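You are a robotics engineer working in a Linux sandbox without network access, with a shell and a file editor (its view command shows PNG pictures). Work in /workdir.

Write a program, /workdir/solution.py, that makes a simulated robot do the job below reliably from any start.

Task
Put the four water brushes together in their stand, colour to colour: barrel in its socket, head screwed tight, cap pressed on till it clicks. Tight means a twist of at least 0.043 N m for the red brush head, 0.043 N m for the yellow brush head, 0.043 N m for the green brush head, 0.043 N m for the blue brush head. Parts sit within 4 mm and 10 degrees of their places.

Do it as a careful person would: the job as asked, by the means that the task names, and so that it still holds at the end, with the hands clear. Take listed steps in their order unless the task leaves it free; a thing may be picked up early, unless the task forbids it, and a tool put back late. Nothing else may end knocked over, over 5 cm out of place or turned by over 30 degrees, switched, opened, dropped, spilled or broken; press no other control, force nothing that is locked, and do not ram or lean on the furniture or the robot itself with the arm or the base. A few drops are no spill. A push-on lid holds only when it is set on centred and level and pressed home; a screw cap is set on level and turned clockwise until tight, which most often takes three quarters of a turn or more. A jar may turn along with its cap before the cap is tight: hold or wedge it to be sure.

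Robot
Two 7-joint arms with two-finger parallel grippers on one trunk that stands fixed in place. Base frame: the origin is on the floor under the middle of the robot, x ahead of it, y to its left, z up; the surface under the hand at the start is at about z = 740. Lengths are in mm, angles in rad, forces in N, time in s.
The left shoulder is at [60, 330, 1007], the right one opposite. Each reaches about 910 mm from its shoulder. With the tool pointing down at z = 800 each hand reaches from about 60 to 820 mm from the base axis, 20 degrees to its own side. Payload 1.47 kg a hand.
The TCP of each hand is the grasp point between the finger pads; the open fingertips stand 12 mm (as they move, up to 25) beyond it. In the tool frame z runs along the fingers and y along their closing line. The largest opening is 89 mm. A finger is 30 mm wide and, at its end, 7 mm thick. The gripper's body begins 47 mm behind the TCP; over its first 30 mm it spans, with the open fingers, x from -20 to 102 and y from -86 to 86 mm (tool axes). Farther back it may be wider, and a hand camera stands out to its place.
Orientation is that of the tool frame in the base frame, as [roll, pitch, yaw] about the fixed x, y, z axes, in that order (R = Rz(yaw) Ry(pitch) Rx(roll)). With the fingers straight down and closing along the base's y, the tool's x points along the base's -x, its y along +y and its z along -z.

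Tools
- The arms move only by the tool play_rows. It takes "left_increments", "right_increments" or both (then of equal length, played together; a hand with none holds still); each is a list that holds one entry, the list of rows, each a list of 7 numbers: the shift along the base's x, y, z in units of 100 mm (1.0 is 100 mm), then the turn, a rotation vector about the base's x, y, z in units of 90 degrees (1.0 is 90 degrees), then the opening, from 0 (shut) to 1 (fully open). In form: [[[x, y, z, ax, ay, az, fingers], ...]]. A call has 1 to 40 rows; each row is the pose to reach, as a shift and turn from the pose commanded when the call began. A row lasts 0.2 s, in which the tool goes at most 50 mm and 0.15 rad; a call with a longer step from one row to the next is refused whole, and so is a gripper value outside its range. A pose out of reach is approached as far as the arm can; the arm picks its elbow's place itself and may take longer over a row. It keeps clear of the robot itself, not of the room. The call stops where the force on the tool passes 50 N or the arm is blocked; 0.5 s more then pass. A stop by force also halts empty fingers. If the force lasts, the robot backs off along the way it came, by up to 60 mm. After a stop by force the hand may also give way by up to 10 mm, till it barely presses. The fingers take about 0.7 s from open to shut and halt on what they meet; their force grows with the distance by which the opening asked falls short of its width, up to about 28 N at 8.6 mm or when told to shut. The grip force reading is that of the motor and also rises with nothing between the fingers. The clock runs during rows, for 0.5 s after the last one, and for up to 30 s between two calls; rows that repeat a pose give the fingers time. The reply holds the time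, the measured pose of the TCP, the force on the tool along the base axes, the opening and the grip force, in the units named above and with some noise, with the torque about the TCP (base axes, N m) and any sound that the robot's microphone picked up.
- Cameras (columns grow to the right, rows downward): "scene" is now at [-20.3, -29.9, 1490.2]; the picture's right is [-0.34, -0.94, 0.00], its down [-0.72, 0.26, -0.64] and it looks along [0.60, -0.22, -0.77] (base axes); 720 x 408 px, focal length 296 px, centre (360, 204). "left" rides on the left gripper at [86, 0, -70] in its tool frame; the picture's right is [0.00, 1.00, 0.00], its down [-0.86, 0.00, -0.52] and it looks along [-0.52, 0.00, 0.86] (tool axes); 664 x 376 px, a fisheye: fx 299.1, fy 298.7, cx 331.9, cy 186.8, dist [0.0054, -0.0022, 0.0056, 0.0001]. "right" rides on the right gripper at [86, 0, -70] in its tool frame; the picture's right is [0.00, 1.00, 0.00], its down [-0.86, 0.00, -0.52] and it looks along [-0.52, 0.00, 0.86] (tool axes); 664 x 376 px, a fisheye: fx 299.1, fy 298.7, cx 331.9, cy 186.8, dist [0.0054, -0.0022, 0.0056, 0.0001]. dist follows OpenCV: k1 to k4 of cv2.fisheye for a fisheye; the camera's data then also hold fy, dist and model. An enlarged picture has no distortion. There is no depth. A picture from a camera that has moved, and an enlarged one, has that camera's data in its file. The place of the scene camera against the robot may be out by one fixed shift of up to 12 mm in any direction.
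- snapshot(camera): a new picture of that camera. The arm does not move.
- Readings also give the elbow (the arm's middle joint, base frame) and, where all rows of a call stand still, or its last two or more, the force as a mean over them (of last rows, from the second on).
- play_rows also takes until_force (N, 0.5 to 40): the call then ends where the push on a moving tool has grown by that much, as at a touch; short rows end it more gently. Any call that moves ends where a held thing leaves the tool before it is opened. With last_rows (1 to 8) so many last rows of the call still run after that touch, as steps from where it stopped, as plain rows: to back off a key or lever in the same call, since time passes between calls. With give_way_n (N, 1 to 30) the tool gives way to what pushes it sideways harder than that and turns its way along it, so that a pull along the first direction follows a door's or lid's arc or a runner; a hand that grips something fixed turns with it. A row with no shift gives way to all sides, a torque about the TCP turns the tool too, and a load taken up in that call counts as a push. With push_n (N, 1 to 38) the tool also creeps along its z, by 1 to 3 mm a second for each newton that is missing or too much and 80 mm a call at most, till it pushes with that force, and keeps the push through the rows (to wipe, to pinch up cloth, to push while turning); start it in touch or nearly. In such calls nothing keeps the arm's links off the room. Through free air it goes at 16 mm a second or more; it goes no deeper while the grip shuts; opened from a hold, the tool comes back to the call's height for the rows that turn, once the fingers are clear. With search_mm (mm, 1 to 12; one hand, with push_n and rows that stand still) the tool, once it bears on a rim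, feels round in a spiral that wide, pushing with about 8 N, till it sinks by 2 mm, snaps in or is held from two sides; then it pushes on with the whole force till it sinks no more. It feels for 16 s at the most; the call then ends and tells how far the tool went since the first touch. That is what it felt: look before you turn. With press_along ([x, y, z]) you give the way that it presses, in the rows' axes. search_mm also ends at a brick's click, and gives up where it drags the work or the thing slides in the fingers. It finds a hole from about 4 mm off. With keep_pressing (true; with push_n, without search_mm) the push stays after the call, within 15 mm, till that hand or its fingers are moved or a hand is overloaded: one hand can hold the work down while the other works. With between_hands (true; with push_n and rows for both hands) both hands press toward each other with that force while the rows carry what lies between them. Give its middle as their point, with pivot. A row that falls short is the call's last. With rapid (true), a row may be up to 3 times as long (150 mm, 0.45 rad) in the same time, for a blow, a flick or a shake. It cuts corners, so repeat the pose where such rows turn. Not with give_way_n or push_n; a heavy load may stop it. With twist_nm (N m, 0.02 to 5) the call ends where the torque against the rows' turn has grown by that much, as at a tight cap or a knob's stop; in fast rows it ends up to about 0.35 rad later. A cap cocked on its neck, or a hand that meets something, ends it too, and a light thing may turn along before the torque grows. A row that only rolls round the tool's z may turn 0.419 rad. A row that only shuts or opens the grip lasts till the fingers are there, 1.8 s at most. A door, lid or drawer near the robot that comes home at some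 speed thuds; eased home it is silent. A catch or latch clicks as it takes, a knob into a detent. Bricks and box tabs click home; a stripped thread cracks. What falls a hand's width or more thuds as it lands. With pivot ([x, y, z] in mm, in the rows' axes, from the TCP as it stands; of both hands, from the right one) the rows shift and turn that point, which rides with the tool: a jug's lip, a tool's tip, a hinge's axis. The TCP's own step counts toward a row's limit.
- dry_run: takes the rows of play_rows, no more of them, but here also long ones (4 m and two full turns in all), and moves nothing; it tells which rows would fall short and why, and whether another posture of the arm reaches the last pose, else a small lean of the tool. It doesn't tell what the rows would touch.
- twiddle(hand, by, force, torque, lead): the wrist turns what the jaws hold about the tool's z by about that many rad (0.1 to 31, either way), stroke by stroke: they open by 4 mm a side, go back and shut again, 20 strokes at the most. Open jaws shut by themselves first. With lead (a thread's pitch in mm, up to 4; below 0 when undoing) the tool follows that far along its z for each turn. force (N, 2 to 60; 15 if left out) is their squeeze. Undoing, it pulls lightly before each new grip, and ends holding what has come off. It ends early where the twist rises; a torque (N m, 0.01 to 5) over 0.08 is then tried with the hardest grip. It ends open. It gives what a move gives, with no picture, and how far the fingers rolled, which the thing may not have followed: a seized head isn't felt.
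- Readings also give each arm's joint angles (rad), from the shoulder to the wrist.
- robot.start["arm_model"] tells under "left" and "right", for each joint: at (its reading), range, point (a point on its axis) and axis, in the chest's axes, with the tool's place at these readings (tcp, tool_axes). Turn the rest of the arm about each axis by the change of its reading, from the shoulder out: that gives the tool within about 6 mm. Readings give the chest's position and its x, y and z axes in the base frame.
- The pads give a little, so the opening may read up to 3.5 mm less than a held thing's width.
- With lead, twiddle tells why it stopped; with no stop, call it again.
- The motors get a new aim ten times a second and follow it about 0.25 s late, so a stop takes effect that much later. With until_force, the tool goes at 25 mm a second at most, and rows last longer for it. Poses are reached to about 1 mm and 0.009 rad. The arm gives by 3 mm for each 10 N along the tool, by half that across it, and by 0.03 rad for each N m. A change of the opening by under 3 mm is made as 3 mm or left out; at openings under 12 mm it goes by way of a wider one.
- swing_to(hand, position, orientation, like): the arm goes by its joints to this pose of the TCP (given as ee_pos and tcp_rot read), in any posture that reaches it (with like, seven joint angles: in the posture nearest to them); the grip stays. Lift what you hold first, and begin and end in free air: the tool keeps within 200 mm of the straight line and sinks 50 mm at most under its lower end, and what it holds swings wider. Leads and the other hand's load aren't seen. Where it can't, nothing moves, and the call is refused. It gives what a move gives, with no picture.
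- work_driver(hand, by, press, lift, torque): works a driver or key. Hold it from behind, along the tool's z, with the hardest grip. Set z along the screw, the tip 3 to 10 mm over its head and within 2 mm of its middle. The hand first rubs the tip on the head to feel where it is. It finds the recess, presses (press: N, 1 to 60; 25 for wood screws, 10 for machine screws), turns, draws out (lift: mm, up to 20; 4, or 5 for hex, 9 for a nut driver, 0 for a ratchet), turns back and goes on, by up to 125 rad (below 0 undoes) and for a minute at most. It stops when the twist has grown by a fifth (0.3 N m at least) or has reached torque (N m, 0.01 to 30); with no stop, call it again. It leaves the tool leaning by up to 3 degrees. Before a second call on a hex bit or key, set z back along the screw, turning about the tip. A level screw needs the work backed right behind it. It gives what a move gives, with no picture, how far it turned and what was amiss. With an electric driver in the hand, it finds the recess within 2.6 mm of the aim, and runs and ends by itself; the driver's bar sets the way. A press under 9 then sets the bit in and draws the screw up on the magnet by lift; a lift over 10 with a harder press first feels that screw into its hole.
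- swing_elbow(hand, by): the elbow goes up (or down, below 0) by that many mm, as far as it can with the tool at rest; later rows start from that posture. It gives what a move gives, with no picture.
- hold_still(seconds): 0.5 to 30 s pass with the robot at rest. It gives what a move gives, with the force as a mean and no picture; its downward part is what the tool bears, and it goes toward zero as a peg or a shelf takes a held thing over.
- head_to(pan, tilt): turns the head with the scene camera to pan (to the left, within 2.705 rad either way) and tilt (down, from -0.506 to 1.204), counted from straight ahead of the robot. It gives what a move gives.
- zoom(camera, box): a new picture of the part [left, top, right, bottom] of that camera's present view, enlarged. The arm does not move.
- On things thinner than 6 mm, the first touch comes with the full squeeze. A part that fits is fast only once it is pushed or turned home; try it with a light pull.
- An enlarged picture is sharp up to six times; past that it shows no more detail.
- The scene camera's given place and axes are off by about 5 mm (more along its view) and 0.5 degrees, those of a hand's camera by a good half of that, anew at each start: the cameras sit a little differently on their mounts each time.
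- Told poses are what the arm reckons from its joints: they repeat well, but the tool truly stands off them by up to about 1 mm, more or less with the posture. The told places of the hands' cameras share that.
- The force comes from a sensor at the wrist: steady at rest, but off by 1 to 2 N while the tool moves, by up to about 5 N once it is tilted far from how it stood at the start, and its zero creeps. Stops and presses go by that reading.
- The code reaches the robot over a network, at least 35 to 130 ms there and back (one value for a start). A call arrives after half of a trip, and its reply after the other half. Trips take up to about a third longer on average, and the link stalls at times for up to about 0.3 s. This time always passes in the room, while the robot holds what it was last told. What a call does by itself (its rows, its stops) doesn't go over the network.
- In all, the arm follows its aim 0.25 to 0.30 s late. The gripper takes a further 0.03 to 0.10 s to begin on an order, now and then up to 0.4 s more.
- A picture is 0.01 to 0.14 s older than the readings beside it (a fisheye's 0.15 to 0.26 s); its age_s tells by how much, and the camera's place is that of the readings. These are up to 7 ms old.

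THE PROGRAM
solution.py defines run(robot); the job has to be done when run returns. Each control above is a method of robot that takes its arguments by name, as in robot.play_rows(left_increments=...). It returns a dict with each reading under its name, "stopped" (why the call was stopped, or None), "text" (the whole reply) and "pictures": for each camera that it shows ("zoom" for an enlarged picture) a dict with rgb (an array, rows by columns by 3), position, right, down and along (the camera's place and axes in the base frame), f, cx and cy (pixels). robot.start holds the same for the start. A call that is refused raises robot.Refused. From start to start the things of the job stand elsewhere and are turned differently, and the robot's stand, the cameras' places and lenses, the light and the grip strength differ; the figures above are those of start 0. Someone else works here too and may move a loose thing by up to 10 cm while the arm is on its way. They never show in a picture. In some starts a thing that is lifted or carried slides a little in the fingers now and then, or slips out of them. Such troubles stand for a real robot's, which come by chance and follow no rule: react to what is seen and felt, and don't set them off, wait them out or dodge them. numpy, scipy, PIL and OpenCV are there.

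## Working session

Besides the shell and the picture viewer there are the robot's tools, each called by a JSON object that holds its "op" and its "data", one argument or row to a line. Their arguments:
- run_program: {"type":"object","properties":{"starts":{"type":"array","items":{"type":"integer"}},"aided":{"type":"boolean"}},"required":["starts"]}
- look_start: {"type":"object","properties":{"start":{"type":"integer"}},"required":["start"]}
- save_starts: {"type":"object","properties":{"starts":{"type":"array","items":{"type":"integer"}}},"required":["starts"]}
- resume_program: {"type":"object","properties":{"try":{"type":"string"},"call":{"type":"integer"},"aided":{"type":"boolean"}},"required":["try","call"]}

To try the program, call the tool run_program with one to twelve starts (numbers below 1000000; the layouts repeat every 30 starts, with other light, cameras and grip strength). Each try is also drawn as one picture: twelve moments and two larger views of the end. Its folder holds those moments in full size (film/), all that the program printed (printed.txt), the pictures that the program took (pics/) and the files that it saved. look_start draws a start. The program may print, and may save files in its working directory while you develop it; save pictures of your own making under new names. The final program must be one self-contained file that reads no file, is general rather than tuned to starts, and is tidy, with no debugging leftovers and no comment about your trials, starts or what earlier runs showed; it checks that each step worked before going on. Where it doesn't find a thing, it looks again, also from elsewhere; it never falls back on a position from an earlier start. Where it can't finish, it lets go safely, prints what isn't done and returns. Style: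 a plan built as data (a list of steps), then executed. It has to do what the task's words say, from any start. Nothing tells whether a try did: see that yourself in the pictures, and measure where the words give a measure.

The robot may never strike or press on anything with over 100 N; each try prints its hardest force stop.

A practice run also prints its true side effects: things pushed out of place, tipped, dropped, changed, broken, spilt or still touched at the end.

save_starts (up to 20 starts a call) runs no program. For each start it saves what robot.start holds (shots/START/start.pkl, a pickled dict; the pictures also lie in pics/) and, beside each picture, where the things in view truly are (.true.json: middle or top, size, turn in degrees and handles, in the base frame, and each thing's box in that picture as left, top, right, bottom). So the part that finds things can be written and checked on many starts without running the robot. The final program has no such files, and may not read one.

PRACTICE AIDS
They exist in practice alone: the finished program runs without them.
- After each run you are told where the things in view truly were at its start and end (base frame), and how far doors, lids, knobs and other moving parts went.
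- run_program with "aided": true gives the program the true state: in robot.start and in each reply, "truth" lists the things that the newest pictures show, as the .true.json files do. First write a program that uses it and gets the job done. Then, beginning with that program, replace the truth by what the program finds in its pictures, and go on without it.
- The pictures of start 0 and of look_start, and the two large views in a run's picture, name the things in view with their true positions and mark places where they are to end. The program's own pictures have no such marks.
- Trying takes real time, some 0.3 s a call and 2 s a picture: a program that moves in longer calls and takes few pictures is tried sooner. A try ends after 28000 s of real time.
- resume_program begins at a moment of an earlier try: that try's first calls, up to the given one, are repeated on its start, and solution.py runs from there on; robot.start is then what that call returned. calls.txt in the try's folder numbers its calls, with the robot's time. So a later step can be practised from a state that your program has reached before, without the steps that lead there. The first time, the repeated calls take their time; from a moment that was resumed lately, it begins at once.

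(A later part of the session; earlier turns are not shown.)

View /workdir/pics/m1.png

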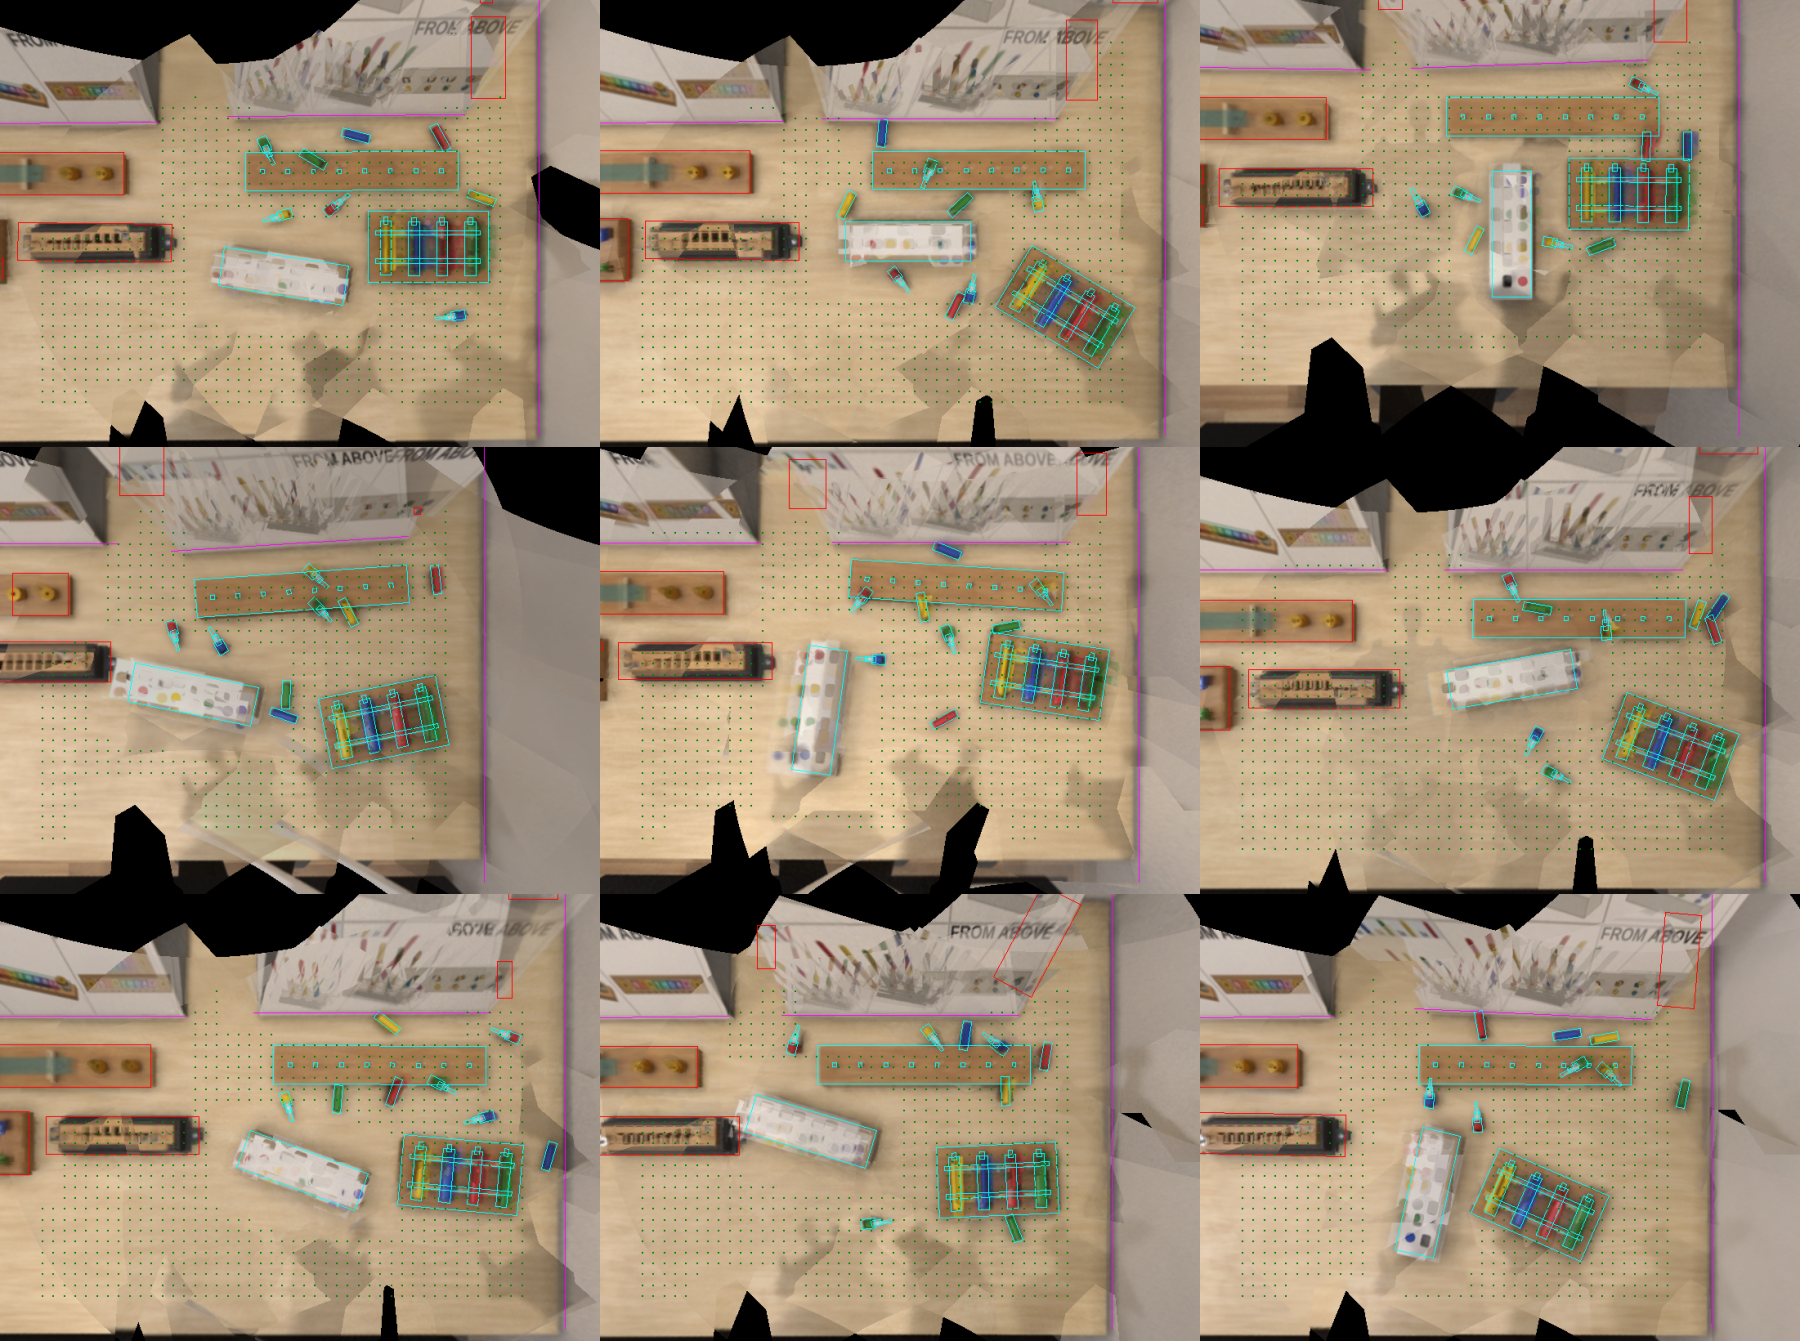

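```bash
cd /workdir; ls; ls src dev; wc src/*.py; cat src/a_math.py
```

```text
dev
pics
runs
shots
solution.py
src
start0
dev:
base0.py
cam0.py
collect.py
data.py
fits.pkl
kin0.py
lib.py
mont.py
plan0.py
sh.py
t_fing.py
t_flip.py
t_ov.py
t_part.py
t_prof.py
t_rail.py
t_s2.py
t_shape.py
t_surv.py
t_wall.py
truth.py

src:
a_math.py
b_view.py
c_fit.py
d_bench.py
e_arm.py
  256  1592 11105 src/a_math.py
  102   595  4737 src/b_view.py
  147  1067  8205 src/c_fit.py
  234  1603 12674 src/d_bench.py
  191  1054  9410 src/e_arm.py
  930  5911 46131 total
"""Assemble four water brushes in their stand: barrels, then heads, then caps.

The hand cameras find the parts by colour and measure them by their outlines.
Every grasp, placing and arm path is checked against a model of the table built
from the same pictures.  Lengths are in mm, angles in rad, forces in N.
"""
import itertools
from collections import namedtuple

import cv2
import numpy as np
from scipy.spatial.transform import Rotation

X, Y, UP = np.eye(3)
TABLE = 740.0
COLOURS = ("red", "yellow", "green", "blue")


class Trouble(Exception):
    """A step did not work out; it may be tried again."""


# ------------------------------------------------------------------ geometry

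def norm(v):
    return np.linalg.norm(v, axis=-1)


def unit(v):
    return v / (norm(v)[..., None] + 1e-12)


def heading(angle):
    return np.array([np.cos(angle), np.sin(angle), 0.0])


def pose(place=(0, 0, 0), axes=np.eye(3)):
    matrix = np.eye(4)
    matrix[:3, :3], matrix[:3, 3] = axes, place
    return matrix


def frame(z, x):
    """Right-handed axes with the given z, and x as near as it can be to the given x."""
    z = unit(np.asarray(z, float))
    y = np.cross(z, x)
    y = unit(y if norm(y) > 1e-6 else np.cross(z, np.roll(x, 1)))
    return np.column_stack([np.cross(y, z), y, z])


def shifted(matrix, by):
    return pose(by) @ matrix


def apply(matrix, points):
    """Points of a frame (or of each in a stack of frames) in the frame around it."""
    points = np.asarray(points, float)
    place = matrix[..., :3, 3] if points.ndim == 1 else matrix[..., None, :3, 3]
    return points @ np.swapaxes(matrix[..., :3, :3], -1, -2) + place


def turn(vector):
    return Rotation.from_rotvec(vector).as_matrix()


def turn_between(start, end):
    return Rotation.from_matrix(end[..., :3, :3] @ np.swapaxes(start[..., :3, :3], -1, -2)).as_rotvec()


def angle_between(a, b):
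    return np.arccos(np.clip(np.sum(unit(a) * unit(b), axis=-1), -1, 1))


def about(axis, angle):
    """Rotation matrices about the x, y or z axis (0, 1, 2) for an array of angles."""
    i, j = (axis + 1) % 3, (axis + 2) % 3
    matrix = np.zeros(np.shape(angle) + (3, 3))
    matrix[..., axis, axis] = 1
    matrix[..., i, i] = matrix[..., j, j] = np.cos(angle)
    matrix[..., j, i] = np.sin(angle)
    matrix[..., i, j] = -np.sin(angle)
    return matrix


def roll_pitch_yaw(matrix):
    yaw = np.arctan2(matrix[1, 0], matrix[0, 0])
    rest = about(2, -yaw) @ matrix[:3, :3]
    return [float(np.arctan2(-rest[1, 2], rest[1, 1])), float(np.arctan2(-rest[2, 0], rest[0, 0])), float(yaw)]


Block = namedtuple("Block", "pose half radius")  # a box, grown all round by a radius


def block(within, middle, half, radius=0.0):
    return Block(within @ pose(middle), np.array(half, float), radius)


def distance(points, blocks, far=45.0):
    """How far each point is from the nearest block (below 0 inside), up to `far`."""
    flat = points.reshape(-1, 3)
    nearest = np.full(len(flat), far)
    low, high = flat.min(0), flat.max(0)
    for matrix, half, radius in blocks:
        middle, extent = matrix[:3, 3], np.abs(matrix[:3, :3]) @ half + radius + far
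        if np.any(middle - extent > high) or np.any(middle + extent < low):
            continue
        near = np.flatnonzero(np.abs(flat[:, 2] - middle[2]) < extent[2])
        for axis in (1, 0):
            near = near[np.abs(flat[near, axis] - middle[axis]) < extent[axis]]
        beyond = np.abs((flat[near] - middle) @ matrix[:3, :3]) - half
        gap = norm(np.maximum(beyond, 0)) + np.minimum(beyond.max(1), 0) - radius
        nearest[near] = np.minimum(nearest[near], gap)
    return nearest.reshape(points.shape[:-1])


def hidden(points, eye, blocks):
    """Which points lie in a block or behind it."""
    covered = np.zeros(points.shape[:-1], bool)
    for matrix, half, radius in blocks:
        start, way = (eye - matrix[:3, 3]) @ matrix[:3, :3], (points - eye) @ matrix[:3, :3] + 1e-9
        enter, leave = 0.0, 1.0
        for axis in range(3):
            middle, spread = -start[axis] / way[..., axis], (half[axis] + radius) / np.abs(way[..., axis])
            enter, leave = np.maximum(enter, middle - spread), np.minimum(leave, middle + spread)
        covered |= enter < leave
    return covered


def clearance(middles, radii, blocks):
    """Room round each ball, up to 40 mm; the balls run along the last axis but one."""
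    room = np.empty(middles.shape[:-1])
    for group in (radii < 16, radii >= 16):
        if group.any():
            room[..., group] = distance(middles[..., group, :], blocks, radii[group].max() + 40) - radii[group]
    return np.minimum(room, 40)


# ---------------------------------------------------------------- kinematics

SHOULDER = {"left": np.array([60.0, 330.0, 1007.0]), "right": np.array([60.0, -330.0, 1007.0])}
SIGNS = {"left": np.array([-1.0, 1, -1, 1, -1, 1, -1]), "right": np.ones(7)}
LOW = np.array([-3.054, -2.024, -3.054, 0.42, -3.054, -1.658, -3.054])
HIGH = np.array([3.054, 2.059, 3.054, 3.159, 3.054, 3.106, 3.054])
LEVERS = np.array([600, 600, 400, 500, 280, 280, 110])
UPPER_ARM, FOREARM, WRIST = np.array([[52.5, 0, 293], [-77.5, 0, 342.5], [-76, 0, 247]])
FULL_OPENING = 88.8
CAMERA = pose([86, 0, -70], frame([-0.517, 0, 0.856], Y))

# Balls (x, y, z, radius) that cover links 2 to 6 of the right arm; the left is its mirror image.
LINK_BALLS = [np.array(balls, float) for balls in (
    [(0, 80, 0, 58), (0, 75, 65, 52), (0, 25, 130, 50), (0, 0, 190, 50)],
    [(-45, 0, -50, 50), (-45, 35, -30, 45), (0, 0, 0, 54), (0, -50, 0, 50)],
    [(0, -95, 0, 48), (-40, -100, 35, 40), (-77, -90, 75, 44), (-77, -45, 75, 46), (-77, 10, 55, 48),
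     (-77, 0, 135, 46), (-77, 0, 185, 46)],
    [(0, -15, -120, 40), (0, -60, -65, 32), (0, -62, 0, 42)],
    [(0, -5, 0, 46), (0, 25, 0, 44), (-76, 0, -10, 46), (-76, 0, 45, 44), (-76, 0, 95, 44)])]
LINK_RADII = np.concatenate(LINK_BALLS)[:, 3] + 10


def fingertip(opening):
    """How far the fingertips stand beyond the TCP."""
    return np.sqrt(55 ** 2 - (opening / 2 - 8.9) ** 2) - 30


def hand_balls(opening):
    """Balls that cover the gripper and its camera, in the tool frame, with a little to spare."""
    tip, face = fingertip(opening), opening / 2
    side = [(x, face + 3.5, tip - 3.5, 4.2) for x in np.linspace(-12.5, 12.5, 6)]
    side += [(x, face + 3.5, tip - back, 4.2) for x in (-12.5, 12.5) for back in (9, 15, 22, 30, 38)]
    side += [(x, face + 8.5, tip - back, 6.5) for x in (-3.5, 3.5) for back in (15, 24, 33)]
    knuckle = np.linspace([face + 11.5, tip - 46], [face * 0.75 + 49, tip - 77], 5)
    side += [(x, y, z, 10.5) for x in (-6, 6) for y, z in knuckle]
    side += [(x, y, -62, 18) for x in (-8, 16) for y in (14, 41)] + [(4, 30, -88, 31), (0, 14, -130, 44)]
    middle = [(-44, 0, -96, 23), (-44, 0, -114, 23), (94, 0, -86, 30), (93, 0, -72, 17), (58, 0, -105, 20)]
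    return np.concatenate([side, np.array(side) * [1, -1, 1, 1], middle])


def links(side, q):
    """Axes and origins of links 2 to 6, and the tool's pose, for a stack of postures."""
    upper = about(2, q[:, 0]) @ about(1, q[:, 1])
    rolled = upper @ about(2, q[:, 2])
    fore = rolled @ about(1, q[:, 3])
    twisted = fore @ about(2, q[:, 4])
    hand = twisted @ about(1, q[:, 5])
    shoulder = np.tile(SHOULDER[side], (len(q), 1))
    elbow = shoulder + rolled @ UPPER_ARM
    wrist = elbow + fore @ FOREARM
    tool = np.tile(np.eye(4), (len(q), 1, 1))
    tool[:, :3, :3], tool[:, :3, 3] = hand @ about(2, q[:, 6] + np.pi), wrist + hand @ WRIST
    return (upper, rolled, fore, twisted, hand), (shoulder, elbow, elbow, wrist, wrist), tool


def tool_pose(side, q):
    return links(side, np.atleast_2d(q))[2].reshape(q.shape[:-1] + (4, 4))


def arm_balls(side, q, in_hand=np.zeros((0, 4))):
    """Middles and radii of the balls on the links, then of those given in the tool frame."""
    axes, origins, tool = links(side, q)
    mirror = [1, SIGNS[side][0], 1]
    middles = [(balls[:, :3] * mirror) @ np.swapaxes(link, 1, 2) + origin[:, None]
               for balls, link, origin in zip(LINK_BALLS, axes, origins)]
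    return np.concatenate(middles + [apply(tool, in_hand[:, :3])], 1), np.r_[LINK_RADII, in_hand[:, 3]]


def postures(side, target, count=90):
    """Postures that reach a tool pose, in closed form, for many angles of the last joint."""
    last = np.linspace(-2.8, 2.8, count)
    hand = target[:3, :3] @ about(2, -last - np.pi)
    to_wrist = target[:3, 3] - hand @ WRIST - SHOULDER[side]
    way, wrist_axis = unit(to_wrist), hand[:, :, 1]
    a, b = norm(UPPER_ARM), norm(FOREARM)
    found = []
    with np.errstate(invalid="ignore", divide="ignore"):
        bend = np.arccos((norm(to_wrist) ** 2 - a * a - b * b) / (2 * a * b)) + angle_between(UPPER_ARM, FOREARM)
        in_arm = UPPER_ARM + about(1, bend) @ FOREARM
        slant = np.arctan2(in_arm[:, 0], in_arm[:, 2])
        along = np.sum(way * wrist_axis, 1)
        across = wrist_axis - along[:, None] * way
        swivel = np.arccos(-along / norm(across) / np.tan(bend - slant))[:, None]
        for branch, flip in itertools.product((1, -1), repeat=2):
            out = np.cos(swivel) * unit(across) + branch * np.sin(swivel) * np.cross(way, unit(across))
            y = np.cross(way, out)
            z = np.cos(slant)[:, None] * way - np.sin(slant)[:, None] * out
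            x = np.cross(y, z)
            fore = np.stack([x, y, z], -1) @ about(1, bend)
            local = np.swapaxes(fore, 1, 2) @ hand
            twist = np.arctan2(-local[:, 0, 1], local[:, 1, 1])
            nod = np.arctan2(-local[:, 2, 0], local[:, 2, 2])
            found.append(np.column_stack([np.arctan2(flip * z[:, 1], flip * z[:, 0]), flip * np.arccos(z[:, 2]),
                                          np.arctan2(flip * y[:, 2], -flip * x[:, 2]), bend, twist, nod, last]))
    found = np.concatenate(found)
    return found[joint_room(found) > 0.16]


def joint_room(q):
    return np.minimum(q - LOW, HIGH - q).min(-1)


def follow(side, q, target):
    """Where postures end when the tool goes straight to a near pose with least joint motion (nan if it can't)."""
    for _ in range(6):
        (upper, rolled, fore, twisted, hand), (shoulder, elbow, _, wrist, _), tool = links(side, np.nan_to_num(q))
        tcp = tool[:, :3, 3]
        axes = np.stack([np.tile(UP, (len(q), 1)), upper[..., 1], upper[..., 2], rolled[..., 1], fore[..., 2],
                         twisted[..., 1], hand[..., 2]], 1)
        arms = tcp[:, None] - np.stack([shoulder] * 3 + [elbow, wrist, wrist, tcp], 1)
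        rates = np.concatenate([np.cross(axes, arms) / 300, axes], 2)
        error = np.column_stack([(target[:3, 3] - tcp) / 300, turn_between(tool, target)])
        step = (rates @ np.linalg.solve(np.swapaxes(rates, 1, 2) @ rates + 1e-4 * np.eye(6), error[..., None]))[..., 0]
        q = q + step / np.maximum(1, np.abs(step).max(1, keepdims=True) / 0.3)
    return np.where(norm(error)[:, None] < 0.004, q, np.nan)


def joint_line(start, end):
    return np.linspace(start, end, 2 + int(norm((end - start) * LEVERS) / 12))
```

```bash
cd /workdir; cat src/b_view.py src/c_fit.py
```

```text
# ------------------------------------------------------------------ pictures

WOOD = np.array([200.0, 173.0, 137.0])  # the table's colour after balancing


def ramp(value, low, high):
    return np.clip((value - low) / (high - low), 0, 1)


def tints(rgb):
    """How much warmer (redder) and paler (bluer) than the table balanced colours are."""
    red, green, blue = np.moveaxis(rgb / WOOD + 0.02, -1, 0)
    return np.log(red / green), np.log(blue / green)


def likeness(rgb, look):
    """How much balanced colours look like a part's colour or a kind of surface, from 0 to 1."""
    red, green, blue = np.moveaxis(rgb, -1, 0) + 8
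    if look == "red":
        return ramp(1 - (green + 1.5 * np.abs(green - blue)) / red, 0.1, 0.36)
    if look == "yellow":
        return ramp(1 - blue / green, 0.3, 0.55) * ramp(green / red, 0.62, 0.72) * ramp(green / red, 1.2, 1.05)
    if look == "green":
        return ramp(1 - np.maximum(red, blue) / green, 0.03, 0.3)
    if look == "blue":
        return ramp(1 - np.maximum(red, green) / blue, 0.12, 0.45)
    if look == "dark":
        return ramp(rgb.max(-1), 115, 60)
    warm, pale = tints(rgb)
    if look == "white":
        return ramp(pale, 0.04, 0.16) * ramp(pale, 0.5, 0.38) * ramp(np.abs(warm + 0.1), 0.2, 0.12) * ramp(red, 50, 70)
    if look == "board":
        return ramp(warm, 0.05, 0.13) * ramp(warm, 0.5, 0.4) * ramp(np.abs(pale + 0.08), 0.3, 0.2) * ramp(red, 45, 60)
    return ramp(np.abs(warm), 0.1, 0.06) * ramp(pale, 0.09, 0.05) * ramp(pale, -0.2, -0.14) * ramp(red, 55, 75)


class View:
    """A picture with its camera's place and lens."""

    def __init__(self, picture, gains=1.0, offset=(0, 0, 0), screens=()):
        self.rgb, self.gains = cv2.GaussianBlur(picture["rgb"], (0, 0), 0.6), gains
        self.screens = list(screens)  # blocks that stand in the view
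        self.axes = frame(picture["along"], picture["right"])
        self.eye = picture["position"] + self.axes @ offset
        self.focal = np.array([picture["f"], picture.get("fy", picture["f"])])
        self.centre = np.array([picture["cx"], picture["cy"]]) - 0.5
        self.bend = picture["dist"] if picture.get("model") == "fisheye" else None

    def pixels(self, points):
        """Columns and rows of points; far outside the picture for those that the lens can't see."""
        local = (points - self.eye) @ self.axes
        aside, ahead = np.hypot(local[..., 0], local[..., 1]) + 1e-9, local[..., 2]
        angle = np.arctan2(aside, ahead)
        if self.bend is None:
            radius = aside / np.maximum(ahead, 1e-3)
        else:
            radius = angle * np.polyval([*self.bend[::-1], 1], angle ** 2)
        return np.where(angle[..., None] < 1.05, self.centre + self.focal * local[..., :2] * (radius / aside)[..., None], -1e3)

    def shows(self, points, screens=()):
        pixels = self.pixels(points)
        inside = np.all((pixels > 2) & (pixels < np.array(self.rgb.shape[1::-1]) - 3), -1)
        inside[inside] = ~hidden(points[inside], self.eye, [*self.screens, *screens])
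        return inside

    def colours(self, points):
        """Balanced colours seen at points (at least a row of them); black outside the picture."""
        pixels = self.pixels(points).astype(np.float32)
        seen = cv2.remap(self.rgb, pixels.reshape(-1, *pixels.shape[-2:]), None, cv2.INTER_LINEAR)
        return (seen * np.float32(self.gains)).reshape(points.shape)

    def grain(self, point):
        """The size of a pixel at a point."""
        return norm(point - self.eye) / self.focal[0]


def grid(xs, ys, z):
    return np.stack(np.meshgrid(xs, ys, [z], indexing="ij"), -1)[:, :, 0].astype(float)


def colour_gains(view):
    """Gains that give the bare table its standard colour; most of what lies before the robot is table."""
    points = grid(np.arange(280, 680, 5), np.arange(-470, 120, 5), TABLE)
    seen = view.colours(points)[view.shows(points)]
    seen = seen[seen.max(1) > 0.6 * np.median(seen.max(1))] + 1
    ratios = np.log(seen / seen[:, 1:2])
    usual = np.median(ratios, 0)
    for width in (0.15, 0.08, 0.05):
        like = norm(ratios - usual) < width
        usual = np.median(ratios[like], 0)
    return WOOD / np.exp(usual) / np.percentile(seen[like, 1], 65)


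def side_wall(view):
    """Where the table ends on the robot's right: the wall there is paler than the wood."""
    ys = np.arange(-380.0, -780.0, -1.0)
    colours = view.colours(grid(np.arange(300, 700, 3), ys, TABLE))
    pale = np.ma.median(np.ma.masked_where(colours.max(-1) < 50, tints(colours)[1]), 0).filled(0)
    steps = np.convolve(pale, np.r_[np.ones(30), -np.ones(30)] / 30, "valid")
    return ys[np.argmax(steps) + 30] if steps.max() > 0.04 else ys[-1]


# ------------------------------------------------------------------ outlines

Piece = namedtuple("Piece", "look corners")  # a convex solid of one look
Fit = namedtuple("Fit", "pose agreement seen")  # shares of the outline that match, and that are in view


def solid(*sections):
    """Corners of a solid along z from its sections: (z, radius, straight half length in x, the same in y)."""
    around = np.array([heading(angle) for angle in np.radians(np.arange(3.75, 360, 7.5))])
    return np.concatenate([around * radius + np.sign(around) * [*(straight or (0, 0)), 0] + z * UP
                           for z, radius, *straight in sections])


def outline(corners, eye, count):
    """Points spread along the outline of a convex solid as an eye sees it, and their outward normals."""
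    local = (corners - eye) @ frame(corners.mean(0) - eye, X)
    flat = local[:, :2] / local[:, 2:]
    ring = cv2.convexHull(flat.astype(np.float32) * 1000, returnPoints=False)[:, 0]
    ring = np.r_[ring, ring[0]]
    along = np.r_[0, np.cumsum(norm(np.diff(flat[ring], axis=0)) + 1e-12)]
    places = np.interp((np.arange(count) + 0.5) / count * along[-1], along, np.arange(len(ring)))
    edge = places.astype(int)
    start, way = corners[ring[edge]], corners[ring[edge + 1]] - corners[ring[edge]]
    points = start + way * (places - edge)[:, None]
    return points, unit(np.cross(way, points - eye))


def edges(view, look, points, normals, reach):
    """How far along each normal the look ends, and whether it clearly does so within reach."""
    grain = view.grain(points[0])
    reach = max(reach, 2.5 * grain)
    step, wide = max(grain * 0.7, reach / 12), 5
    count = int(reach / step) + wide
    colours = view.colours(points[:, None] + normals[:, None] * (np.arange(-count, count) + 0.5)[:, None] * step)
    sums = np.pad(np.cumsum(likeness(colours, look), 1), ((0, 0), (1, 0)))
    falls = (2 * sums[:, wide:-wide] - sums[:, :-2 * wide] - sums[:, 2 * wide:]) / wide
    start = np.argmax(falls - np.linspace(-0.3, 0.3, falls.shape[1]) ** 2, 1)
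    window = np.take_along_axis(colours, (start[:, None] + np.arange(2 * wide))[..., None], 1)
    inner, outer = window[:, :2].mean(1), window[:, -2:].mean(1)
    change = outer - inner
    if look in COLOURS:  # shading on the part must not count
        change -= 0.9 * unit(inner) * np.sum(change * unit(inner), 1, keepdims=True)
    share = np.einsum("nkc,nc->nk", outer[:, None] - window, change) / (np.sum(change * (outer - inner), 1) + 1)[:, None]
    return (start - count + np.clip(share, 0, 1).sum(1)) * step, falls[np.arange(len(points)), start] > 0.4


def misses(pieces, matrix, view, reach, screens):
    """For each point of a shape's outlines: its place and normal, the way to the edge, the trust in that, if it shows."""
    table = []
    for look, corners in pieces:
        points, normals = outline(apply(matrix, corners), view.eye, int(np.ptp(corners, axis=0).max() * 1.2) + 16)
        shown = view.shows(points + normals * 1.5, screens)
        for other in pieces:
            if other.corners is not corners:
                shown &= ~within_outline(points + normals * 0.7, apply(matrix, other.corners), view.eye)
        offsets, found = edges(view, look, points, normals, reach)
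        table.append((points, normals, offsets, (found & shown) * (0.4 if look == "white" else 1.0), shown))
    return [np.concatenate(column) for column in zip(*table)]


def fit(pieces, start, views, slack, reach=5.0, screens=(), doubt=0.7):
    """Move a shape till its outlines lie on the edges in the views.

    `slack` tells how far it may shift along, and turn about, the axes that it starts with;
    `doubt` how far the view of it may be shifted in each picture.  All edges may also lie a little in or out.
    """
    matrix, axes = start, start[:3, :3]
    pivot = np.concatenate([piece.corners for piece in pieces]).mean(0)
    stiffness = 1 / np.square([*slack, *[doubt] * (2 * len(views)), 0.1])
    moved = np.zeros(len(stiffness))
    for reach in np.maximum(reach * np.array([1, 0.8, 0.5, 0.3, 0.2, 0.1]), 0.9):
        middle, table = apply(matrix, pivot), []
        for index, view in enumerate(views):
            sideways, own = frame(middle - view.eye, X)[:, :2], slice(6 + 2 * index, 8 + 2 * index)
            seen_at = shifted(matrix, sideways @ moved[own])
            points, normals, offsets, trust, shown = misses(pieces, seen_at, view, reach, screens)
            rates = np.zeros((len(points), len(moved)))
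            rates[:, :3], rates[:, 3:6] = normals @ axes, np.cross(points - middle, normals) @ axes
            rates[:, own], rates[:, -1] = normals @ sideways, 1
            table.append((rates, offsets - moved[-1], trust, shown, view.grain(points)))
        rates, offsets, trust, shown, grain = map(np.concatenate, zip(*table))
        left = offsets
        for spread in np.maximum(reach * np.array([[1], [0.5], [0.3], [0.2]]), 0.6 * grain):
            weighted = rates.T * trust / (1 + (left / spread) ** 2) ** 2 / (0.5 + grain) ** 2
            change = np.linalg.solve(weighted @ rates + np.diag(stiffness), weighted @ offsets - stiffness * moved)
            left = offsets - rates @ change
        moved += change
        matrix = pose(middle + axes @ change[:3], turn(axes @ change[3:6])) @ pose(-middle) @ matrix
    matched = np.sum((trust > 0) * np.exp(-(left / (0.3 + grain)) ** 2))
    return Fit(matrix, matched / max(shown.sum(), 20), shown.mean())


def within_outline(points, corners, eye):
    """Which points an eye sees in line with a convex solid."""
    rim, normals = outline(corners, eye, 24)
    return ((points - eye) @ normals.T).max(1) < 0


def finger_pieces(opening):
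    """The ends of both fingers in the tool frame: a pad on a slightly larger plate."""
    flat = pose([0, 0, fingertip(opening) - 18], frame(-Y, X))
    layers = (0, 11.5, 13.9), (2.5, 12.4, 14.6), (6.8, 12.4, 14.6)
    return [Piece("dark", apply(flat, solid(*((side * (opening / 2 + out), 3.4, x, y) for out, x, y in layers))))
            for side in (1, -1)]


class Vote:
    """How far several views agree that each cell of a box has a given look."""

    def __init__(self, views, low, high, step, screens=()):
        self.low, self.step = np.array(low, float), step
        self.cells = np.stack(np.meshgrid(*(np.arange(a, b + 0.1, step) for a, b in zip(low, high)), indexing="ij"), -1)
        sheet = self.cells.reshape(len(self.cells), -1, 3)
        shown = np.array([view.shows(sheet, screens) for view in views])
        self.colours = np.concatenate([view.colours(sheet)[mask] for view, mask in zip(views, shown)])
        self.shown = shown.reshape((-1,) + self.cells.shape[:-1])
        self.votes = {}

    def each(self, look):
        votes = np.zeros(self.shown.shape, np.float32)
        votes[self.shown] = likeness(self.colours, look)
        return votes

    def of(self, look):
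        if look not in self.votes:
            self.votes[look] = self.each(look).sum(0) / np.maximum(self.shown.sum(0), 1.25)
        return self.votes[look]

    def ranked(self, centres, axes, probes, least):
        """Unlike poses, the best first, at which the probes (look, weight, points) meet their looks."""
        centres = centres[::1 + len(centres) // 4000]
        score = np.zeros((len(centres), len(axes)))
        shape = np.array(self.cells.shape[:-1])
        base = np.round((centres - self.low) / self.step).astype(int)
        for look, weight, points in probes:
            votes = self.of(look)
            for point in points:
                index = base[:, None] + np.round(axes @ point / self.step).astype(int)
                score += votes.flat[np.ravel_multi_index(np.moveaxis(index, -1, 0), shape, "clip")] * weight / len(points)
        score -= 0.15 * (np.abs(axes[:, 2, 2]) - np.abs(axes[:, 2, 2]).min())  # things rather lie than stand
        while score.size and score.max() > least:
            centre, way = np.unravel_index(np.argmax(score), score.shape)
            yield pose(centres[centre], axes[way])
            alike = np.sum(axes * axes[way], (1, 2)) > 2.4
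            score[np.ix_(norm(centres - centres[centre]) < 12, alike)] = -np.inf
```

```bash
cd /workdir; cat src/d_bench.py
```

```text
# --------------------------------------------------------------------- parts

# Sections of the coloured and of the white solid; rods (from, to, radius, spread in x) that cover the part;
# the stretch to hold it by for mounting; the height of its base in the finished brush.
Kind = namedtuple("Kind", "body white rods handle seat")
KINDS = {
    "barrel": Kind([(0, 3.5, 3.9, 0.8), (4, 6, 3.9, 0.8), (92, 6, 3.9, 0.8), (96, 4.4, 3.9, 0.8)],
                   [(96, 3.9), (102.7, 3.9)], [(2, 94, 7, 3), (94, 103, 4.3, 0)], (70, 88), TABLE + 8),
    "head": Kind([(0, 8.3), (2, 8.75), (14.2, 8.75), (15.8, 8.2)], [(15.8, 4.95), (24, 4.95), (33.8, 2.7)],
                 [(0, 16, 8.6, 0), (16, 30, 5, 0), (30, 49, 2.7, 0)], (10, 14), TABLE + 104),
    "cap": Kind([(0, 7.3), (41.9, 7.3), (43.8, 4.8)], [], [(0, 44, 7.5, 0)], (20, 38), TABLE + 119)}
LYING = np.array([frame(way, np.cross(way, UP)) for rise in np.radians([0, 20, -20, 45, -45, 85, -85])
                  for angle in np.linspace(0, 2 * np.pi, int(35 * np.cos(rise) ** 3) + 1, endpoint=False)
                  for way in [heading(angle) * np.cos(rise) + UP * np.sin(rise)]])


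class Part:
    """A barrel, head or cap.  Its z runs from the end that goes down in the finished brush."""

    def __init__(self, colour, kind):
        self.colour, self.kind = colour, kind
        body, white, self.rods, self.handle, self.seat = KINDS[kind]
        self.pieces = [Piece(look, solid(*sections)) for look, sections in ((colour, body), ("white", white)) if sections]
        self.length, self.width = body[-1][0], 2 * sum(self.rods[0][2:])  # of the coloured body
        self.height = self.rods[-1][1]
        self.pose = None  # None while it is held, or its place isn't known
        self.mounted = False

    def __str__(self):
        return f"{self.colour} {self.kind}"

    def middle(self):
        return apply(self.pose, UP * self.length / 2)

    def blocks(self, matrix):
        return [block(matrix, UP * (low + high) / 2, [spread, 0, (high - low - radius) / 2], radius)
                for low, high, radius, spread in self.rods]

    def balls(self, matrix):
        return np.array([(*apply(matrix, UP * z), radius + spread) for low, high, radius, spread in self.rods
                         for z in np.linspace(low + radius, high - radius / 2, 1 + int((high - low) / radius))])

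    def reversed(self, matrix):
        return matrix @ pose(UP * self.length, about(0, np.pi))

    def fit(self, start, views, screens, doubt=0.7):
        """The better fit of the part lying at a pose this way round or the other."""
        fits = [fit(self.pieces, way, views, (6, 6, 6, 0.3, 0.3, 0.01), 5.0, screens, doubt)
                for way in (start, self.reversed(start))]
        return fits[int(fits[1].agreement > fits[0].agreement + 0.02)]

    def search(self, views, vote, screens):
        """The best fit of the part wherever it could fill the cells of its colour; None if there are none."""
        half = self.length / 2
        inside = [4.5 * side + UP * z for side in (X, Y, -X, -Y) for z in np.linspace(3 - half, half - 3, 4)]
        probes = [(self.colour, 1, inside), (self.colour, -0.5, np.outer([-half - 9, -half - 5, half + 5, half + 9], UP))]
        probes += [("white", 0.3, np.outer(np.linspace(half + 3, corners[-1, 2] - half - 3, 3), UP))
                   for _, corners in self.pieces[1:]]
        centres = vote.cells[vote.of(self.colour) > 0.6]
        centres = centres[distance(centres, screens) > 4.5] if len(centres) else centres
        fits = [self.fit(guess @ pose(-UP * half), views, screens)
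                for guess in itertools.islice(vote.ranked(centres, LYING, probes, 0.45), 5)]
        return max(fits, key=lambda found: found.agreement * found.seen ** 0.5, default=None)


# --------------------------------------------------------------------- bench

STAND_TOP, BOARD_TOP = TABLE + 40, TABLE + 8
SOCKETS = {colour: np.array([along, 6.2, 0]) for colour, along in zip(COLOURS, (-84, -28, 28, 84))}
DOTS = [Piece(colour, solid((0, 8.4)) + socket - 26 * Y) for colour, socket in SOCKETS.items()]
LEVEL = (8, 8, 2, 0.003, 0.003, 0.1)  # slack for things that stand flat
MAP_LOW, MAP_HIGH = (180, -700), (1000, 400)


def rim(half, inset):
    """Points round a rectangle, a little inside it."""
    a, b = np.array(half) - inset
    return np.array([(x, y, 0) for x in np.linspace(-a, a, 8) for y in (-b, b)]
                    + [(x, y, 0) for x in (-a, a) for y in np.linspace(-b, b, 5)[1:-1]])


def yaws(low, high, step):
    return about(2, np.radians(np.arange(low, high, step)))


def levelled(matrix, height):
    return pose([*matrix[:2, 3], height], frame(UP, matrix[:3, 0]))


def layer(views, height, step, screens=()):
    return Vote(views, [*MAP_LOW, height], [*MAP_HIGH, height], step, screens)


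class Bench:
    """What stands on the table and round it."""

    def __init__(self, wall):
        self.wall, here = wall, np.eye(4)
        self.table = block(here, [700, 0, TABLE - 300], [620, 900, 300])
        self.trunk = [block(here, [-80, 0, 900], [0, 0, 650], 70)]
        self.trunk += [block(here, [x, y, 700], [0, 0, 170], 62) for x, y, _ in SHOULDER.values()]
        self.unseen = [block(here, [600, 0, TABLE], [400, 900, 170]), block(here, [1050, 0, TABLE], [180, 900, 280])]
        self.boards, self.cards, self.clutter = [], [], []
        self.stand = None  # the pose of the middle of its top
        self.bare = np.zeros((0, 3))  # places with free table all round
        self.parts = {(colour, kind): Part(colour, kind) for kind in KINDS for colour in COLOURS}

    def stand_blocks(self):
        return [] if self.stand is None else [block(self.stand, -20 * UP, [115, 36, 20])]

    def supports(self):
        return [self.table, *self.boards, *self.stand_blocks()]

    def loose(self):
        return [part for part in self.parts.values() if not part.mounted and part.pose is not None]

    def part_blocks(self, *without):
        return [one for part in self.parts.values() if part.pose is not None and part not in without
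                for one in part.blocks(part.pose)]

    def blocks(self, *without):
        wall = block(np.eye(4), [400, self.wall - 500, 1000], [1500, 500, 1000])
        return [wall, *self.trunk, *self.unseen, *self.cards, *self.clutter, *self.supports(), *self.part_blocks(*without)]

    def screens(self, *without):
        return self.cards + self.stand_blocks() + self.part_blocks(*without)

    def seat(self, part):
        """The part's pose in the finished brush."""
        return self.stand @ pose(SOCKETS[part.colour] + UP * (part.seat - STAND_TOP))

    def under(self, part):
        """The part that this one goes onto; None for a barrel."""
        return self.parts.get((part.colour, {"head": "barrel", "cap": "head"}.get(part.kind)))

    def move_stand(self, stand):
        stand = levelled(stand, STAND_TOP)
        for part in self.parts.values():
            if part.mounted:
                part.pose = stand @ np.linalg.inv(self.stand) @ part.pose
        self.stand = stand

    def settled(self, part, matrix):
        """A measured pose, raised or lowered a little so that the part rests on what is under it."""
        rings = part.pieces[0].corners.reshape(-1, 48, 3)
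        skin = np.concatenate([np.linspace(rings[:-1], rings[1:], 20).reshape(-1, 3), [UP * part.height]])
        gap = distance(apply(matrix, skin), self.supports()).min() - 0.15
        return shifted(matrix, -UP * gap) if abs(gap) < 5 else matrix

    # Mapping from pictures taken high above the table

    def map(self, views, held=None):
        self.find_stand(views)
        self.find_boards(views)
        floor = layer(views, TABLE, 2.0, self.stand_blocks())
        self.find_wall(floor)
        self.find_cards(floor)
        self.find_parts(views, held)
        self.find_clutter(floor)
        self.unseen = []

    def find_stand(self, views):
        vote, first = layer(views, STAND_TOP, 3.0), DOTS[0].corners.mean(0)
        probes = [(look, 0.25, corners[::12] * 0.4 + corners.mean(0) * 0.6 - first) for look, corners in DOTS]
        probes += [("white", 0.5, rim((115, 36), 6) - first)]
        guesses = vote.ranked(vote.cells[vote.of(DOTS[0].look) > 0.2], yaws(0, 360, 1.5), probes, 0.6)
        for guess in itertools.islice(guesses, 3):
            found = fit(DOTS, guess @ pose(-first), views, LEVEL)
            if found.agreement > 0.35:
                return self.move_stand(found.pose)
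        raise Trouble("the stand is not to be seen")

    def find_boards(self, views):
        """The barrels' board has two rails, the long board a row of pegs."""
        vote = layer(views, BOARD_TOP, 4.0, self.stand_blocks())
        rails = [([0, y, 0], [96, 4, 9], 0) for y in (-26, 26)]
        pegs = [([x, 0, 0], [0.7, 0.7, 7.5], 3) for x in np.linspace(-164.5, 164.5, 8)]
        self.boards = []
        for half, fittings in ((110, 65), rails), ((195, 35), pegs):
            probes = [("board", 1, rim(half, 7)), ("board", -1, rim(half, -7)), ("board", 0.3, rim(half, 20))]
            for guess in itertools.islice(vote.ranked(vote.cells[vote.of("board") > 0.5], yaws(0, 180, 2), probes, 0.5), 1):
                shape = [Piece("board", solid((-6, 0.1, *half), (0, 0.1, *half)))]
                top = levelled(fit(shape, guess, views, LEVEL, 8.0, self.stand_blocks()).pose, BOARD_TOP)
                self.boards += [block(top, -10 * UP, [*half, 10])] + [block(top, *fitting) for fitting in fittings]

    def find_wall(self, floor):
        """The wall rises just behind the table's edge."""
        ys, wood = floor.cells[0, :, 0, 1], np.median(floor.of("table")[70:270, :, 0], 0)
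        steps = np.convolve(wood, np.r_[np.ones(8), -np.ones(8)] / 8, "same") * (np.abs(ys - self.wall) < 25)
        if steps.max() > 0.3:
            self.wall = ys[np.argmax(steps)] - 2

    def find_cards(self, floor):
        """The instruction cards lean back from a foot edge that faces the robot."""
        across = np.linspace(-200, 200, 21)
        probes = [("white", 1, [(x, y, 0) for x in (2, 6, 14) for y in across]),
                  ("table", 1, [(x, y, 0) for x in (-4, -10) for y in across]),
                  ("table", 0.2, [(12, y, 0) for y in (-228, -216, 216, 228)])]
        edge = floor.cells[(floor.of("white") > 0.4) & (np.roll(floor.of("table"), 3, 0) > 0.4)]
        self.cards = []
        for _ in range(2):
            for foot in itertools.islice(floor.ranked(edge, yaws(-10, 10, 0.5), probes, 0.9), 1):
                self.cards.append(block(foot @ pose(axes=about(1, np.radians(35))), [59, 0, 165], [60, 218, 170]))
                edge = edge[np.abs(edge[:, 1] - foot[1, 3]) > 400]

    def find_parts(self, views, held):
        wanted = [part for part in self.parts.values() if not part.mounted and part is not held]
        for part in wanted:
            part.pose = None
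        vote = Vote(views, [*MAP_LOW, TABLE + 4], [*MAP_HIGH, TABLE + 56], 4.0, self.stand_blocks() + self.part_blocks())
        for part in sorted(wanted, key=lambda part: -part.length):
            found = part.search(views, vote, self.screens())
            if found and found.agreement > 0.4:
                part.pose = self.settled(part, found.pose)

    def find_clutter(self, floor):
        """Box in whatever else hides the table, and note where the table is bare."""
        cells, table = floor.cells[:, :, 0], floor.of("table")[:, :, 0]
        known = hidden(cells, np.array([400, 0, 5000]), self.cards + self.boards) | (cells[..., 1] < self.wall + 15)
        known |= distance(cells + 6 * UP, self.boards + self.screens()) < 14
        other = (table < 0.35) & ~known & (floor.shown.sum(0)[:, :, 0] > 1) & (cells[..., 0] > 300)
        other = cv2.morphologyEx(other.astype(np.uint8), cv2.MORPH_OPEN, np.ones((5, 5)))
        count, labels = cv2.connectedComponents(cv2.morphologyEx(other, cv2.MORPH_CLOSE, np.ones((9, 9))))
        self.clutter = []
        for patch in (labels == label for label in range(1, count)):
            middle, size, angle = cv2.minAreaRect(cells[patch][:, :2].astype(np.float32))
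            height = 24 if floor.of("board")[:, :, 0][patch].mean() > 0.5 else 55
            self.clutter.append(block(pose([*middle, TABLE], about(2, np.radians(angle))), 0 * UP,
                                      [size[0] / 2 + 2, size[1] / 2 + 2, height]))
        wood = cv2.morphologyEx((floor.each("table").max(0)[:, :, 0] > 0.4).astype(np.uint8), cv2.MORPH_CLOSE, np.ones((25, 25)))
        inland = cv2.erode(wood, np.ones((65, 65)), borderValue=0) > 0
        self.bare = cells[::10, ::10][inland[::10, ::10]]
```

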